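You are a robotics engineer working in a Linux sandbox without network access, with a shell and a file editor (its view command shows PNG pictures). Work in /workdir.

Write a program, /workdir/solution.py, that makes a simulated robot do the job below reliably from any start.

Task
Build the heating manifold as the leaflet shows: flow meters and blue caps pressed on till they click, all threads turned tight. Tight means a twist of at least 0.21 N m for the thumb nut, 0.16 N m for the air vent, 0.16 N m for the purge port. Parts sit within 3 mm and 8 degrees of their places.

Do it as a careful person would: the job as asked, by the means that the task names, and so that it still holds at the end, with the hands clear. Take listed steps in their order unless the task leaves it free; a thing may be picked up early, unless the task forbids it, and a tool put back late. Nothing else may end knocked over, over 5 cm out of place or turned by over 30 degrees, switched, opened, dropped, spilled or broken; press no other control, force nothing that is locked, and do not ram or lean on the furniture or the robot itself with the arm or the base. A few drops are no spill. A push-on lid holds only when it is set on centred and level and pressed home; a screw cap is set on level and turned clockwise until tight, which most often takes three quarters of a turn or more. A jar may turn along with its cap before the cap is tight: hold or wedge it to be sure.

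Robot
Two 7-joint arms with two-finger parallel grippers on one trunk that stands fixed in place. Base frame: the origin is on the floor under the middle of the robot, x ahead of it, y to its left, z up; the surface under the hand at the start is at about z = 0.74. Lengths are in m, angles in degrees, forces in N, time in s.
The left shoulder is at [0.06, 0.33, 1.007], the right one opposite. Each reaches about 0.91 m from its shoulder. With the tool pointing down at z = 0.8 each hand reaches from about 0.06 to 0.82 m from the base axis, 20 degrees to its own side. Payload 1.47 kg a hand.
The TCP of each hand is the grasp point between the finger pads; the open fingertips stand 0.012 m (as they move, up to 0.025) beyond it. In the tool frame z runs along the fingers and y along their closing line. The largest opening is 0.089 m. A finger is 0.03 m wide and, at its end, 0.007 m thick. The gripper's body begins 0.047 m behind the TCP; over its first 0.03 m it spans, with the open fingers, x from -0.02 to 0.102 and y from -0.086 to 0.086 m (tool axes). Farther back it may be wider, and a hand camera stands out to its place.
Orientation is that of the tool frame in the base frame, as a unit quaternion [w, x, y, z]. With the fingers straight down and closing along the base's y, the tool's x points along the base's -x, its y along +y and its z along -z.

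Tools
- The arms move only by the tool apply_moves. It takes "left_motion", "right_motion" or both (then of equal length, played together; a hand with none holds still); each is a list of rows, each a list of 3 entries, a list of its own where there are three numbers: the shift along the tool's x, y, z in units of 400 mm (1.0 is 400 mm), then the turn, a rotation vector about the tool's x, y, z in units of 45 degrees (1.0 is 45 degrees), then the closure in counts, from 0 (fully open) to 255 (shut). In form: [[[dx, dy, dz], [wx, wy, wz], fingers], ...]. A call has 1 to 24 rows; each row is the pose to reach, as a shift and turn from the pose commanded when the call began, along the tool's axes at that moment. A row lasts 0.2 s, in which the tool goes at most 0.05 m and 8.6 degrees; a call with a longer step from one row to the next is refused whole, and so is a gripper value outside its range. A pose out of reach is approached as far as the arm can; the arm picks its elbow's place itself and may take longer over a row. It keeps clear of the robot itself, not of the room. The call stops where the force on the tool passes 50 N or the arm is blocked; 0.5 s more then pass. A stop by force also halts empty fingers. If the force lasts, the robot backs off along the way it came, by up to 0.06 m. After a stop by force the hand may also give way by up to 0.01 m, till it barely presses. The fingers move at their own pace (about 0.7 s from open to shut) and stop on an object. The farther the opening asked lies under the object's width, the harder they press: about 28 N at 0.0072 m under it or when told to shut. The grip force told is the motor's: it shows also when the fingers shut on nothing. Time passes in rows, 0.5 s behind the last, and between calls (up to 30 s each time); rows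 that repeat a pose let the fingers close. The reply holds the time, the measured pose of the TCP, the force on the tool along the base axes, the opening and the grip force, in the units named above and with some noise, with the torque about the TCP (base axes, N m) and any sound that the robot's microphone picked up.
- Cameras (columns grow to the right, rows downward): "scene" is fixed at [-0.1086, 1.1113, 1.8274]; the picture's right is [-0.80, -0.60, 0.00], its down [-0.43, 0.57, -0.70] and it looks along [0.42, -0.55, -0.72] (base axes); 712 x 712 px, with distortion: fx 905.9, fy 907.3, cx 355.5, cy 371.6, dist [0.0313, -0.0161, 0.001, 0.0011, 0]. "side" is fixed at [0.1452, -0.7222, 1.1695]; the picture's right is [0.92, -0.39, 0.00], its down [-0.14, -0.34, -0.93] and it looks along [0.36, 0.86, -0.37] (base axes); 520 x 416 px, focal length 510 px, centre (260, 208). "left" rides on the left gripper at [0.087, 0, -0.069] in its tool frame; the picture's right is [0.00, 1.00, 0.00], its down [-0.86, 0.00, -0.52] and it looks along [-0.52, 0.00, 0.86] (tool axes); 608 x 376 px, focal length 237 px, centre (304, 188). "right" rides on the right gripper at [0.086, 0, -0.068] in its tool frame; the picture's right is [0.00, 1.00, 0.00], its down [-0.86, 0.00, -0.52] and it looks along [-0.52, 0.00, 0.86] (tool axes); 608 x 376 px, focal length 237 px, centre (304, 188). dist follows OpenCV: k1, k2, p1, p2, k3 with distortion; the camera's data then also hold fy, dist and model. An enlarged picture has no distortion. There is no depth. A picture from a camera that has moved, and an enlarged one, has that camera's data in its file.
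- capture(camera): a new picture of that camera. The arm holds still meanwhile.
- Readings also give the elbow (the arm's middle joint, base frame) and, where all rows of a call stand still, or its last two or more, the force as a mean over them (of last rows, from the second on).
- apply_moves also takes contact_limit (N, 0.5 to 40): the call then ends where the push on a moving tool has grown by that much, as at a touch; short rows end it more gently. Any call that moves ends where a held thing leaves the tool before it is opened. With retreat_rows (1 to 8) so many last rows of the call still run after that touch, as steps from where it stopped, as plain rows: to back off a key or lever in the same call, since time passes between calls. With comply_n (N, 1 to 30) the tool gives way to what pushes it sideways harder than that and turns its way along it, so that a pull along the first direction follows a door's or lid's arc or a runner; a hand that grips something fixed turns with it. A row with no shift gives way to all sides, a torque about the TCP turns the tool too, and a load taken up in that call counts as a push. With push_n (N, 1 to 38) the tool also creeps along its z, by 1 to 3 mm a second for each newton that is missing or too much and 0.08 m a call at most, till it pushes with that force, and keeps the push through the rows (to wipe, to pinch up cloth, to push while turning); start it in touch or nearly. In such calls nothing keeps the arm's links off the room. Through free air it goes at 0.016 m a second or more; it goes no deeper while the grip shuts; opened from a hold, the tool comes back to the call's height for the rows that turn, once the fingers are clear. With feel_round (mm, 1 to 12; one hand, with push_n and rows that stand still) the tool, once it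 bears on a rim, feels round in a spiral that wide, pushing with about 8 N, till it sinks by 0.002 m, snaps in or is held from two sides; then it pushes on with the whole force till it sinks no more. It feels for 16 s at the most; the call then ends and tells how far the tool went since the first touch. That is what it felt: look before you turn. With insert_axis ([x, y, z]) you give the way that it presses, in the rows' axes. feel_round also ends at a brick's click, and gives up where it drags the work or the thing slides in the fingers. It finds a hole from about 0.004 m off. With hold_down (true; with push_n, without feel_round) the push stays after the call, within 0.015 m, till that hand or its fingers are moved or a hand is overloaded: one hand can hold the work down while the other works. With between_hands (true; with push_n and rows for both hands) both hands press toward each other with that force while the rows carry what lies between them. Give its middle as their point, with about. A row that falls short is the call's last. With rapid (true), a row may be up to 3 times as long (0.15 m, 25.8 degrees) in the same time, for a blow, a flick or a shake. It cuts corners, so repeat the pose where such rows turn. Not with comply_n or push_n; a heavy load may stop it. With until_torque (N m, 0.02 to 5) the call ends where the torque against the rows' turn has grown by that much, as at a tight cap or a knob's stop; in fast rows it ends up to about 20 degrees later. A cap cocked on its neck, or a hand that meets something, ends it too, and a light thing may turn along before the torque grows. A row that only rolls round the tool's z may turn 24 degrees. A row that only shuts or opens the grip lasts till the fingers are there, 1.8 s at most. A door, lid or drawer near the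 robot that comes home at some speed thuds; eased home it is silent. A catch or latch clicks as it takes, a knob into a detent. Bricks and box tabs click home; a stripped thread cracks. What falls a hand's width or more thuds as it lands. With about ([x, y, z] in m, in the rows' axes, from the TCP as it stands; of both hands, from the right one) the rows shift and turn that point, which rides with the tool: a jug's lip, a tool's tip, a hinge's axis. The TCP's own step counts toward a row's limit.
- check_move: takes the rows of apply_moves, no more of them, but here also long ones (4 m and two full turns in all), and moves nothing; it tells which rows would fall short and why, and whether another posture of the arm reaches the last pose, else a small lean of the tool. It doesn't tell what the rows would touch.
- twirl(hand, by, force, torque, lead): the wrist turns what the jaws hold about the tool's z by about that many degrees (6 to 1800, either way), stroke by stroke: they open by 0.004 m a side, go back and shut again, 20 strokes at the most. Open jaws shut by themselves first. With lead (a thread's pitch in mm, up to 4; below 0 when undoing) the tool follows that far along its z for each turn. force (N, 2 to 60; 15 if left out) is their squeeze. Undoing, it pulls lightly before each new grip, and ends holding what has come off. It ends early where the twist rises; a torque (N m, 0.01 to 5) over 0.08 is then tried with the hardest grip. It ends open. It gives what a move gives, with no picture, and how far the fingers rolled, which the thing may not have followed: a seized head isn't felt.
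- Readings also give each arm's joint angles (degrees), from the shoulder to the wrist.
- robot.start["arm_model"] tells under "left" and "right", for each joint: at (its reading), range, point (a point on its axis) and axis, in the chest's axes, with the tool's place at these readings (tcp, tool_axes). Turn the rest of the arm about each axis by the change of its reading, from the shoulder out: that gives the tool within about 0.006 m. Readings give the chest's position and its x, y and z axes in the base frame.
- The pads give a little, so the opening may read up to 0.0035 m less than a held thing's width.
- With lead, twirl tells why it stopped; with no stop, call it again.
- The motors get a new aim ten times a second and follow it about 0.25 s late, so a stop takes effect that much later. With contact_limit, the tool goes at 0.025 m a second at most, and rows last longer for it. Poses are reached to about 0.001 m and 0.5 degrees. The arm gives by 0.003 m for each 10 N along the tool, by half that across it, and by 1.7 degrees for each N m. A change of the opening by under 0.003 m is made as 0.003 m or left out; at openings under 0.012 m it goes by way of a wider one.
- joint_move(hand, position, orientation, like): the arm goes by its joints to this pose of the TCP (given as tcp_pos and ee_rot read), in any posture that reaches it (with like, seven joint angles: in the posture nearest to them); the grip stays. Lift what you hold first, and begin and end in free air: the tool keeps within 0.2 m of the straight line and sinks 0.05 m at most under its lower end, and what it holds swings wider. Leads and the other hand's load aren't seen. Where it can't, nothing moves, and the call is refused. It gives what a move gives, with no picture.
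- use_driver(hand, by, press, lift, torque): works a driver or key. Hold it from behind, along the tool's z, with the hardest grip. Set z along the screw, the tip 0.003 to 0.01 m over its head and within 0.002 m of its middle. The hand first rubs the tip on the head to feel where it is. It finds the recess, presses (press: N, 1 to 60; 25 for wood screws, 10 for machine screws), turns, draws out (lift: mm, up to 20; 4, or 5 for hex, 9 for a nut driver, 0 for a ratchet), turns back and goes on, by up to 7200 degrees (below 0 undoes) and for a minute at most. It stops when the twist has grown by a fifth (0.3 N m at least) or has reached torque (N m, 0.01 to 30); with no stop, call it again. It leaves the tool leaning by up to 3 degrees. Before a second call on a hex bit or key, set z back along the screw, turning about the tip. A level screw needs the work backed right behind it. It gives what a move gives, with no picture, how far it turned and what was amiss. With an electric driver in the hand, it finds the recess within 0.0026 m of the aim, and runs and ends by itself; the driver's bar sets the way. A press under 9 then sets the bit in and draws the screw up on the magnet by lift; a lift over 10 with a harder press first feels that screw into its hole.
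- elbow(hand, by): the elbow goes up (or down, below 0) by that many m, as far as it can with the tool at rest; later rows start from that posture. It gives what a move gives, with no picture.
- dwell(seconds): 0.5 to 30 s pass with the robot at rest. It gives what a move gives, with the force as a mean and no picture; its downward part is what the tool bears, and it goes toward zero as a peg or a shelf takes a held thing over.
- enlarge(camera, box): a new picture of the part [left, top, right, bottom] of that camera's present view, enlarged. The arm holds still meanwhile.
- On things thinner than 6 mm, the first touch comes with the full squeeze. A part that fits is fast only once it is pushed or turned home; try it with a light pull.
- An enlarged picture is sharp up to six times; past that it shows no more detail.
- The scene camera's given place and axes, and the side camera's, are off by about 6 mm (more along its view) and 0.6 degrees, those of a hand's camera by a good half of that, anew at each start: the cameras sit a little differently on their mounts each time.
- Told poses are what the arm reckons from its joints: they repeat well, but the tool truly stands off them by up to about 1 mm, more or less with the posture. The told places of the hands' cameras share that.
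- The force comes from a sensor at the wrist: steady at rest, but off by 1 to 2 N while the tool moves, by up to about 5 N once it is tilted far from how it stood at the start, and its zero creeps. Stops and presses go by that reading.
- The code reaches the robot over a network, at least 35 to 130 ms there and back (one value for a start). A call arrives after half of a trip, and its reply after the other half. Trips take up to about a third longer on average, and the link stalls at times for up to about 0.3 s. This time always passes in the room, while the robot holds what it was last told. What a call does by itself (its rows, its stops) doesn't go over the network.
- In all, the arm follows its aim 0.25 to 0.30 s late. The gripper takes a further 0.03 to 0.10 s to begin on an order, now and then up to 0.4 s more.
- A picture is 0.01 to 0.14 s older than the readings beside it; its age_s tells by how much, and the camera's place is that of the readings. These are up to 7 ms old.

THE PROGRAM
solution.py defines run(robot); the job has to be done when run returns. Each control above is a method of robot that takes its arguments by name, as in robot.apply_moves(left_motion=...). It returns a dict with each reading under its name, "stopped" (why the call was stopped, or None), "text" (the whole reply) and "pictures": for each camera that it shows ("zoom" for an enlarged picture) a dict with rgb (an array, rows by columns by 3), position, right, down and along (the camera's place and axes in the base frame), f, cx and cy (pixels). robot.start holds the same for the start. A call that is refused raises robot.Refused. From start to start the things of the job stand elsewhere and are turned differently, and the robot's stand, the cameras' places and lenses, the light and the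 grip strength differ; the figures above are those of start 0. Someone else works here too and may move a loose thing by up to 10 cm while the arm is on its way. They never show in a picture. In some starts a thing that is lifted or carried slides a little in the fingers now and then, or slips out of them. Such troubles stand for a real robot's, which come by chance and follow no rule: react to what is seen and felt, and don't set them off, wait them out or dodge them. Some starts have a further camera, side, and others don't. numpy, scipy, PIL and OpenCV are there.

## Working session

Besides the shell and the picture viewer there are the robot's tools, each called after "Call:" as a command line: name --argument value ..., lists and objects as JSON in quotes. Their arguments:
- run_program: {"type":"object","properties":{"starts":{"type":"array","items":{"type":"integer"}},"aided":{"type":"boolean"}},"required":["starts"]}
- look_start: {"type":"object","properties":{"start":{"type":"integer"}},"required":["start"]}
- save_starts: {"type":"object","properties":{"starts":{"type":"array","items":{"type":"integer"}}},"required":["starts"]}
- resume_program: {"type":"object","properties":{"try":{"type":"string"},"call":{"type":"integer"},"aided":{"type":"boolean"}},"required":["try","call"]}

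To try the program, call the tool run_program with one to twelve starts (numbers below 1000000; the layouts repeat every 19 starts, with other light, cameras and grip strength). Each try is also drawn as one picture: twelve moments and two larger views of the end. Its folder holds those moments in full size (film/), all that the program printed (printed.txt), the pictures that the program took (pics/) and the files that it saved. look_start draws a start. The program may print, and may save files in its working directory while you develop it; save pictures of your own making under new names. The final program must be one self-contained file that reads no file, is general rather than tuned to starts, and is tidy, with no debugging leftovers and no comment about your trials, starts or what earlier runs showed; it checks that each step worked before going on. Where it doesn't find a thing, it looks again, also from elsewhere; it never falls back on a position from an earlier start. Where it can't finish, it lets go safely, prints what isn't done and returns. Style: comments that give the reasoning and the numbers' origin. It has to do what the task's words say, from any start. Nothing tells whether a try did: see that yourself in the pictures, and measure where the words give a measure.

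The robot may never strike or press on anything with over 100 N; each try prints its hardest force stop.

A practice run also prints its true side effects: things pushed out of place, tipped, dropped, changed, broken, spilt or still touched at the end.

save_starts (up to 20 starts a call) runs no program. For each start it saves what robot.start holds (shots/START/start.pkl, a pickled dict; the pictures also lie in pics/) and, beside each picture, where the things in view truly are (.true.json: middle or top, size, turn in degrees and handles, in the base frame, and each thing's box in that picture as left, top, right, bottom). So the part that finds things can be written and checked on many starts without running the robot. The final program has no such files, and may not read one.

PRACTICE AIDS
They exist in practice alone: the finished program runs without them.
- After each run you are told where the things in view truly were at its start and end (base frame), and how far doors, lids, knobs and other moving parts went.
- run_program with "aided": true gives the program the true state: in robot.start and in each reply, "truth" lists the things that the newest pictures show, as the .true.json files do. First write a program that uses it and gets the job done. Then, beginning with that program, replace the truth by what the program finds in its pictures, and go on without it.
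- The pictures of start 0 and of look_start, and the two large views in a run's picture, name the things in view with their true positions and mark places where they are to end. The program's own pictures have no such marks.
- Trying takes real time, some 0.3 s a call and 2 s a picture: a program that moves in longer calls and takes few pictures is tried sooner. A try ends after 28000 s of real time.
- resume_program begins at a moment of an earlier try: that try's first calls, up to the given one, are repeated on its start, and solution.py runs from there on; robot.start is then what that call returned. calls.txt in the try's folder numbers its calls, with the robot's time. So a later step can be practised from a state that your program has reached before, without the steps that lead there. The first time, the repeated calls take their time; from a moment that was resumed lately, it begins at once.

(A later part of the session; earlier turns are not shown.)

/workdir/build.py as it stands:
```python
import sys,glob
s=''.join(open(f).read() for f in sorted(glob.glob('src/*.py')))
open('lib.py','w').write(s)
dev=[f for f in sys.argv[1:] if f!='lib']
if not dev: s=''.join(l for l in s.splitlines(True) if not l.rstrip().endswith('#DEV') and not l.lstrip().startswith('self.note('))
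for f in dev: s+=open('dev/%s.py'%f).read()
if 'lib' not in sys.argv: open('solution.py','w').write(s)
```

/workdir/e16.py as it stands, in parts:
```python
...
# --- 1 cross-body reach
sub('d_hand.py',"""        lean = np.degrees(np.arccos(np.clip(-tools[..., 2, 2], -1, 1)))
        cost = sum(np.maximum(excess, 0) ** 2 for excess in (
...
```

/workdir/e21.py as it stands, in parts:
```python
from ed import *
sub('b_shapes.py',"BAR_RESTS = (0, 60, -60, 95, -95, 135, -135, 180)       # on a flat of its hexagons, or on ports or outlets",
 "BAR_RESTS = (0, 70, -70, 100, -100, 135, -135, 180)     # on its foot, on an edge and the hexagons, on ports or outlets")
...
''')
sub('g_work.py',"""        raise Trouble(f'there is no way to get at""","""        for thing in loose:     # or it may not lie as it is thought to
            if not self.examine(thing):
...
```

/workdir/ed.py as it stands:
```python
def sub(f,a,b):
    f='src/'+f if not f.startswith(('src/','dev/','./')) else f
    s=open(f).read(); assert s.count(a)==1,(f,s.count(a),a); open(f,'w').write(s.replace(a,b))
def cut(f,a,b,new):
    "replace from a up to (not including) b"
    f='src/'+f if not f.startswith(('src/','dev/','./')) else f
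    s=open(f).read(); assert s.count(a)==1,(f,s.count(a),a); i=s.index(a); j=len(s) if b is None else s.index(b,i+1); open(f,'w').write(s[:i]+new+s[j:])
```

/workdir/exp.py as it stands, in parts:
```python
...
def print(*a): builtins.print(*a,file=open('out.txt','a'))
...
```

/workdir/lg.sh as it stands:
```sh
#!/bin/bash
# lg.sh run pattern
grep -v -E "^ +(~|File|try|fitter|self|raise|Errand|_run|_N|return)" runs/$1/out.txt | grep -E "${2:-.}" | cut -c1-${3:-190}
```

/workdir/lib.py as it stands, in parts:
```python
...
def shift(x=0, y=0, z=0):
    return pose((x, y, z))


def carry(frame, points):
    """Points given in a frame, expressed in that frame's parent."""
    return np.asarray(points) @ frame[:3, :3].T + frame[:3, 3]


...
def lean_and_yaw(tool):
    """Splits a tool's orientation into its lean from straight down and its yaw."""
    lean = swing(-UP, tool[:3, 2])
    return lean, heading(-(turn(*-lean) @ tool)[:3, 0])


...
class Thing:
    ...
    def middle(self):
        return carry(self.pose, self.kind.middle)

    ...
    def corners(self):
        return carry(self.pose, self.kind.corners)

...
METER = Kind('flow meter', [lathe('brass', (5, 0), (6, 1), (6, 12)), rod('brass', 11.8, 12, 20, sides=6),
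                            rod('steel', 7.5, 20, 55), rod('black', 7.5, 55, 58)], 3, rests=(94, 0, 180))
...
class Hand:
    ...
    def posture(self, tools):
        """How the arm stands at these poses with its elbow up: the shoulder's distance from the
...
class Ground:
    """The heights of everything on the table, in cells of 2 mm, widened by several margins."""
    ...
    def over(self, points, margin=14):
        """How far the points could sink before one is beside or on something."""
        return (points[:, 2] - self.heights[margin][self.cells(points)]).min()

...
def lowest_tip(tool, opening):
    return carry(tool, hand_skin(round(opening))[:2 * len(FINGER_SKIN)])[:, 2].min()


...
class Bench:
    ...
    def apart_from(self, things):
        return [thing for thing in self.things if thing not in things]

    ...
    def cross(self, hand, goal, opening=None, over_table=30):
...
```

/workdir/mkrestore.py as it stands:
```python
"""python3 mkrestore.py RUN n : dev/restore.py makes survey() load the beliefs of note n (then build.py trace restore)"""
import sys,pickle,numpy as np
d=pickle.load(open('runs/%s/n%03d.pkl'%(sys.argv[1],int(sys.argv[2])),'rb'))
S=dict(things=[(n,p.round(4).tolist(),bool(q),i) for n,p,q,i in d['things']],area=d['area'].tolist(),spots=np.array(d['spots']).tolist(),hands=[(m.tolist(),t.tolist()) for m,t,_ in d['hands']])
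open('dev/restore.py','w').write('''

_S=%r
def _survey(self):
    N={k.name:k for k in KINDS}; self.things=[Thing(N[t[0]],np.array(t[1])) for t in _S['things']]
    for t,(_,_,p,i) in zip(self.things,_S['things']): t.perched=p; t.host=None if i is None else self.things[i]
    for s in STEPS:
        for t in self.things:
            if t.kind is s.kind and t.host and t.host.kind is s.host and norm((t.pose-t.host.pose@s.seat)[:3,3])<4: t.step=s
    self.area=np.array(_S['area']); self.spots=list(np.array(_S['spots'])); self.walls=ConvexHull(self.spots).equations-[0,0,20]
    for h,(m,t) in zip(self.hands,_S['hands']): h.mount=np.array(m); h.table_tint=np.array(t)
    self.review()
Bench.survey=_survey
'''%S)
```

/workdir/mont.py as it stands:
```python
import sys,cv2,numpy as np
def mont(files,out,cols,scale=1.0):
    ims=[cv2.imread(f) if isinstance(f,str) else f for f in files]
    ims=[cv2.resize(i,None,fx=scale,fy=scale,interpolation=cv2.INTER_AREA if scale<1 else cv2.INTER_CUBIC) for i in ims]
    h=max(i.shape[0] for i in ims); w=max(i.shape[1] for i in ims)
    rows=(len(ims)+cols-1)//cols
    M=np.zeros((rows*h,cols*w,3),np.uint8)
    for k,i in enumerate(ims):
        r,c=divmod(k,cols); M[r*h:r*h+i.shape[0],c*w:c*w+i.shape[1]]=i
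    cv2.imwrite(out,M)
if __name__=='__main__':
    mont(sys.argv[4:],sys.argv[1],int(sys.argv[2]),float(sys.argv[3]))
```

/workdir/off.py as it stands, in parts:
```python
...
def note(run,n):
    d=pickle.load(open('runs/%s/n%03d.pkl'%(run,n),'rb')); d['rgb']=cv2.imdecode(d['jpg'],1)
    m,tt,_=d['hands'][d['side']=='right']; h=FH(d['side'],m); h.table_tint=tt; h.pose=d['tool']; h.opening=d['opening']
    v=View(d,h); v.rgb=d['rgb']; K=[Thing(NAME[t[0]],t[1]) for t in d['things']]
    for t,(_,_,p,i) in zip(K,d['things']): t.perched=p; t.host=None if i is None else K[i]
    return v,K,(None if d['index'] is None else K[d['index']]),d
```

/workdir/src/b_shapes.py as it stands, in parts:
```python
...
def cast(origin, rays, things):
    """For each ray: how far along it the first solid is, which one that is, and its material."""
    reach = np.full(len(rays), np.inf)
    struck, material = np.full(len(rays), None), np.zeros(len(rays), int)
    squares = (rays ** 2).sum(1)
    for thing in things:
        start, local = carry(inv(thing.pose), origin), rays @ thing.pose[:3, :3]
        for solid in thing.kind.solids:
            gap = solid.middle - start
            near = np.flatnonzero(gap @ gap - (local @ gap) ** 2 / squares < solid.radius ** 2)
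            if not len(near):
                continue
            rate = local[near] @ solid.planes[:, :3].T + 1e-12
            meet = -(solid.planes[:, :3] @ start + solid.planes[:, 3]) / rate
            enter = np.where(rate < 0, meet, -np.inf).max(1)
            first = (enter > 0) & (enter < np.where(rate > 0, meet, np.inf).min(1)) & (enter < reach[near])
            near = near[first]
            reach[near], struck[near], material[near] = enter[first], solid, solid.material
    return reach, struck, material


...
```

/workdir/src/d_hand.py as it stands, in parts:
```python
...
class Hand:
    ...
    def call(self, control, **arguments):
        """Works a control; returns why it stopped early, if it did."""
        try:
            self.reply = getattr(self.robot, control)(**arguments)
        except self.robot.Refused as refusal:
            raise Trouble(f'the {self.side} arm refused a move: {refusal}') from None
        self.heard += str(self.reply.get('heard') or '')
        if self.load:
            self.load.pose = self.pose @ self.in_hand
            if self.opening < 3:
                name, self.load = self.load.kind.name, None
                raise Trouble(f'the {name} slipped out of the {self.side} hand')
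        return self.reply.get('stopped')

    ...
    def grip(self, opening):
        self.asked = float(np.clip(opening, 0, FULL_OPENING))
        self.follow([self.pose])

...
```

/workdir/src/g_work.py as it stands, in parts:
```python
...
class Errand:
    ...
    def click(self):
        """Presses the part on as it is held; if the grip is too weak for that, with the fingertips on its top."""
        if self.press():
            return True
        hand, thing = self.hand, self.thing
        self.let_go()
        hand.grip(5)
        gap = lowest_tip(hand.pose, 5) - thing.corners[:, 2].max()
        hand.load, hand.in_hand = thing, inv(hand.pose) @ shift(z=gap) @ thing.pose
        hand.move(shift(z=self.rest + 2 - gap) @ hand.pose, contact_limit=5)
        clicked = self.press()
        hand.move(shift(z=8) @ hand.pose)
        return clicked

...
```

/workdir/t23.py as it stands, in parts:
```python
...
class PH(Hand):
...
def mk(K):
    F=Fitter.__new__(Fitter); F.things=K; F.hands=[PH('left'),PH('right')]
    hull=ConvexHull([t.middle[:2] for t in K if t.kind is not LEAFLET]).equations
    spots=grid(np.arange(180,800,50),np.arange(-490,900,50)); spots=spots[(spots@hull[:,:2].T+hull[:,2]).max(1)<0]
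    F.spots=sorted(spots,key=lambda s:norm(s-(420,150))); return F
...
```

View /workdir/v/a.png

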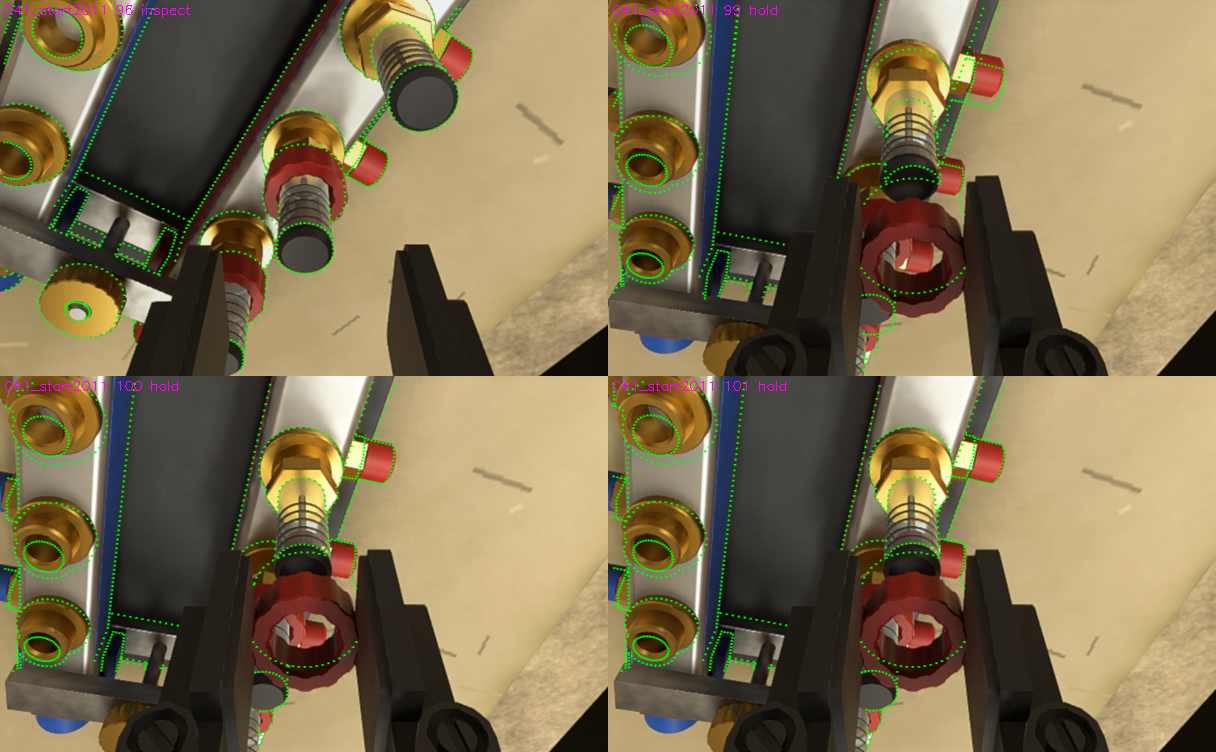

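```bash
cd /workdir && cat > t51.py <<'EOF'
from off import *
from t23 import PH,mk
run=sys.argv[1]; a,b=map(int,sys.argv[2:4])
v,things,t,d=note(run,a); v2,_,t2,_=note(run,b)
F=mk(things); F.walls=ConvexHull(d['spots']).equations-[0,0,20]
class H(PH):
    pose=v.tool; opening=v.opening; load=t; at=v.tool[:3,3]
    def read(s,n): return np.array([0]*6+[s.sign*s.posture(s.pose)[3]])
    def follow(s,P):
        G=Ground(F.apart_from([t]))
        for p in P:
            pts=carry(p@inv(v.tool),t.corners); print(p[:3,3].round(),round(lean_and_yaw(p)[1]),'load low %.0f over %.0f'%(pts[:,2].min(),G.over(pts,0)),np.round(s.posture(p)))
        sys.exit()
print([(x.kind.name,x.middle.round(),round(x.corners[:,2].max())) for x in things if x.kind is METER])
F.cross(H(d['side']),shift(z=12)@v2.tool)
EOF
python3 t51.py 041_start2011 98 99; python3 t51.py 041_start2011 187 188 | tail -12; sed -n '/^72[4-9] /p;/^73[0-1] /p' runs/041_start2011/calls.txt | tr '\n' ';'; head -c 600 runs/041_start2011/calls.txt
```

```text
[('flow meter', array([470., 226.,  80.]), 109), ('flow meter', array([471., 176.,  80.]), 109), ('flow meter', array([468., 276.,  80.]), 109)]
[330. 459.  56.] -150 load low 30 over 30 [227.   0.  29.   5.]
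[330. 459.  56.] -150 load low 30 over 30 [227.   0.  29.   5.]
[326. 443.  56.] -156 load low 30 over 30 [217.   0.  29.   1.]
[322. 428.  56.] -161 load low 30 over 30 [208.   0.  30.  -2.]
[319. 413.  56.] -167 load low 30 over 30 [200.   0.  30.  -5.]
[317. 398.  56.] -173 load low 30 over 30 [193.   0.  30.  -8.]
[316. 382.  56.] -179 load low 30 over 30 [189.   0.  30. -10.]
[317. 367.  56.] 176 load low 30 over 30 [187.   0.  31. -13.]
[319. 351.  56.] 170 load low 30 over 30 [188.   0.  30. -15.]
[324. 336.  56.] 164 load low 30 over 30 [192.   0.  30. -17.]
[331. 320.  72.] 158 load low 46 over 46 [202.   0.  34. -20.]
[340. 304.  72.] 153 load low 46 over 46 [212.   0.  34. -22.]
[350. 289.  72.] 147 load low 46 over 46 [224.   0.  33. -25.]
[363. 273.  59.] 141 load low 33 over 33 [236.   0.  30. -29.]
[378. 257.  94.] 135 load low 68 over 68 [261.   0.  38. -32.]
[395. 241. 128.] 129 load low 101 over 101 [291.   0.  45. -36.]
[412. 225. 129.] 124 load low 103 over 103 [312.   0.  45. -40.]
[431. 209. 129.] 118 load low 103 over 64 [333.   0.  45. -44.]
[451. 193. 129.] 112 load low 103 over 54 [356.   0.  45. -49.]
[471. 177. 129.] 106 load low 103 over 40 [379.   0.  46. -53.]
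[471. 177. 129.] 106 load low 103 over 40 [379.   0.  46. -53.]
[471. 177. 155.] 106 load low 128 over 65 [387.   0.  50. -53.]
[579. 265. 107.] 174 load low 81 over 81 [456.   0.  48.   1.]
[572. 247. 108.] 171 load low 82 over 78 [452.   0.  47.   1.]
[565. 228. 108.] 169 load low 82 over 39 [448.   0.  47.   1.]
[556. 210. 108.] 167 load low 82 over 20 [444.   0.  47.   1.]
[547. 191. 108.] 165 load low 82 over 20 [440.   0.  46.   1.]
[537. 172. 108.] 163 load low 82 over 34 [436.   0.  46.   1.]
[527. 153. 108.] 161 load low 82 over 77 [433.   0.  46.   2.]
[517. 135. 106.] 159 load low 80 over 20 [430.   0.  46.   2.]
[507. 116. 106.] 156 load low 80 over 20 [429.   0.  46.   2.]
[507. 116. 106.] 156 load low 80 over 20 [429.   0.  46.   2.]
[507. 116. 129.] 156 load low 103 over 43 [434.   0.  49.   2.]
[507. 116. 151.] 156 load low 126 over 65 [440.   0.  52.   2.]
724 1638.9 s apply_moves;725 1640.4 s apply_moves;726 1642.4 s apply_moves;727 1642.5 s enlarge;728 1647.5 s apply_moves;729 1648.8 s apply_moves;730 1650.2 s apply_moves;731 1650.3 s enlarge;1 4.8 s apply_moves
2 6.8 s apply_moves
3 11.6 s apply_moves
4 14.3 s apply_moves
5 15.3 s apply_moves
6 15.4 s enlarge
7 16.7 s apply_moves
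8 16.8 s enlarge
9 19.8 s apply_moves
10 21.3 s apply_moves
11 21.4 s enlarge
12 22.9 s apply_moves
13 23.0 s enlarge
14 26.8 s apply_moves
15 28.2 s apply_moves
16 28.4 s enlarge
17 29.9 s apply_moves
18 30.0 s enlarge
19 32.9 s apply_moves
20 34.8 s apply_moves
21 34.9 s enlarge
22 36.6 s apply_moves
23 36.7 s enlarge
24 39.2 s apply_moves
25 41.9 s apply_moves
26 43.0 s apply_moves
27 43.1 s enlarge
28 44.6 s apply_moves
29 44.7 s enlarge
30 47.6 s app
```

```bash
cd /workdir && cat > e22.py <<'EOF'
from ed import *
sub('b_shapes.py',"""        start, local = carry(inv(thing.pose), origin), rays @ thing.pose[:3, :3]
""","""        into = inv(thing.pose)
        start, local = carry(into, origin), rays @ into[:3, :3].T
""")
sub('d_hand.py',"            if self.opening < 3:\n","            if self.opening < 3 and not self.asked:\n")
sub('g_work.py',"        hand.grip(5)\n        gap = lowest_tip(hand.pose, 5)","        hand.grip(2)\n        gap = lowest_tip(hand.pose, 2)")
sub('./mkrestore.py',"p.round(4).tolist()","p.tolist()")
EOF
python3 e22.py && python3 t51.py 041_start2011 98 99 | tail -5; python3 build.py trace drop weak
```

```text
[431. 209. 155.] 118 load low 129 over 124 [343.   0.  50. -44.]
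[451. 193. 155.] 112 load low 129 over 124 [364.   0.  50. -49.]
[471. 177. 155.] 106 load low 129 over 20 [387.   0.  50. -53.]
[471. 177. 155.] 106 load low 129 over 20 [387.   0.  50. -53.]
[471. 177. 155.] 106 load low 129 over 20 [387.   0.  50. -53.]
```

Call:
run_program --starts '[2003]' --aided true

```text
start 2003: the program ran to its end; ended at 2028 s after 910 calls; force stops 0; side effects: none; picture: runs/042_start2003/film.png
truly, at the start (base frame, m): back plate middle [0.392, 0.222, 0.777], turned -90.0 degrees; supply bar middle [0.509, 0.505, 0.764], turned 179.0 degrees; return bar middle [0.377, -0.017, 0.764], turned 1.0 degrees; clamp strap middle [0.251, 0.356, 0.745], turned -18.0 degrees; clamp strap middle [0.277, 0.155, 0.745], turned -4.0 degrees; lock ring middle [0.552, 0.601, 0.746], turned 68.0 degrees; valve insert middle [0.273, 0.056, 0.754], turned 102.0 degrees; lock ring middle [0.255, 0.637, 0.746], turned -16.0 degrees; valve insert middle [0.606, 0.024, 0.754], turned -113.0 degrees; lock ring middle [0.319, 0.643, 0.746], turned 179.0 degrees; valve insert middle [0.462, -0.198, 0.754], turned 118.0 degrees; thumb nut middle [0.624, 0.248, 0.747], turned 179.0 degrees; thumb nut middle [0.592, 0.185, 0.747], turned -153.0 degrees; flow meter middle [0.324, 0.427, 0.749], turned 118.0 degrees; valve cap middle [0.669, -0.083, 0.756], turned 58.0 degrees; flow meter middle [0.529, 0.279, 0.749], turned -148.0 degrees
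truly, at the end (base frame, m): back plate middle [0.391, 0.222, 0.777], turned -90.0 degrees; supply bar middle [0.342, 0.233, 0.778], turned -90.0 degrees; return bar middle [0.442, 0.23, 0.778], turned -90.0 degrees; clamp strap middle [0.392, 0.344, 0.793], turned -90.0 degrees; clamp strap middle [0.391, 0.1, 0.793], turned 89.0 degrees; lock ring middle [0.351, 0.304, 0.816], turned 40.0 degrees; valve insert middle [0.434, 0.252, 0.804], turned 85.0 degrees; lock ring middle [0.35, 0.203, 0.816], turned -151.0 degrees; valve insert middle [0.434, 0.301, 0.804], turned -79.0 degrees; lock ring middle [0.351, 0.253, 0.816], turned 60.0 degrees; valve insert middle [0.434, 0.201, 0.804], turned 159.0 degrees; thumb nut middle [0.391, 0.1, 0.805], turned -176.0 degrees; thumb nut middle [0.392, 0.344, 0.805], turned -126.0 degrees; flow meter middle [0.35, 0.204, 0.819], turned 45.0 degrees; valve cap middle [0.434, 0.301, 0.809], turned 59.0 degrees; flow meter middle [0.35, 0.254, 0.819], turned 59.0 degrees
The manifold is built.
```

```bash
cd /workdir && ./lg.sh 042_start2003 "TROUBLE|HOME|SHORT|bear (cap|meter).*/[12][0-9]\.|inspect cap" 210 | head -30
```

```text
285 bear meter 2.6/0.3 1.8/2.7 1.3/8.7 1.3/12.7 | 0.35 [ 0.7  0.6 -0.3] [ -3.9   0.6 -15.8] snap
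343   SHORT left [415.2 -90.2 132.1] 3.06 0.51 [ 71.7  23.1 -25.  105.2  12.   54.3  -3.3]
371 bear meter 0.5/0.1 0.4/5.2 0.3/12.3 0.3/16.3 0.2/22.9 0.1/27.2 | -0.99 [-0.   0.1  1. ] [ -6.3   1.8 -29. ] snap
456 bear meter -0.2/0.0 -0.3/4.6 -0.4/9.2 -0.5/16.9 -0.5/19.7 | -1.58 [-0.1  0.4  1.6] [ -5.9  -0.3 -24.3] snap
701 bear cap 4.7/0.3 2.3/0.9 2.0/5.4 1.9/9.5 1.1/13.2 | 0.64 [ 0.2 -1.  -0.6] [ -3.4   3.6 -18.2] snap
705 inspect cap n100 0.2:0.62/0.86 1.8:0.62/0.85 4.2:0.56/0.79 7.4:0.49/0.74 [-0.4  0.4] TRUE [ 1.   0.5 -1.5] tilt 0/0
754 bear cap 4.1/0.1 1.9/0.4 1.3/3.5 1.1/6.9 1.1/8.7 1.0/11.7 0.9/14.2 0.9/16.4 0.8/20.0 0.9/22.3 | 0.13 [ 1.3 -1.6 -0.1] [ -2.1  -0.  -24.4] snap
758 inspect cap n104 -0.0:0.70/0.85 1.4:0.69/0.85 3.7:0.59/0.75 8.7:0.36/0.52 [-0.3 -0.2]
797 bear cap 3.8/0.5 1.8/0.4 1.4/4.0 1.0/6.4 0.9/9.5 0.8/11.9 0.7/15.4 0.5/17.5 | -0.31 [ 0.9 -0.6  0.3] [ -2.5  -0.1 -20.3] snap
801 inspect cap n108 -0.0:0.70/0.85 1.4:0.68/0.84 2.9:0.64/0.80 7.7:0.41/0.56 [-0.4 -0.4]
```

```bash
cd /workdir && python3 build.py trace
```

```text
(no output)
```

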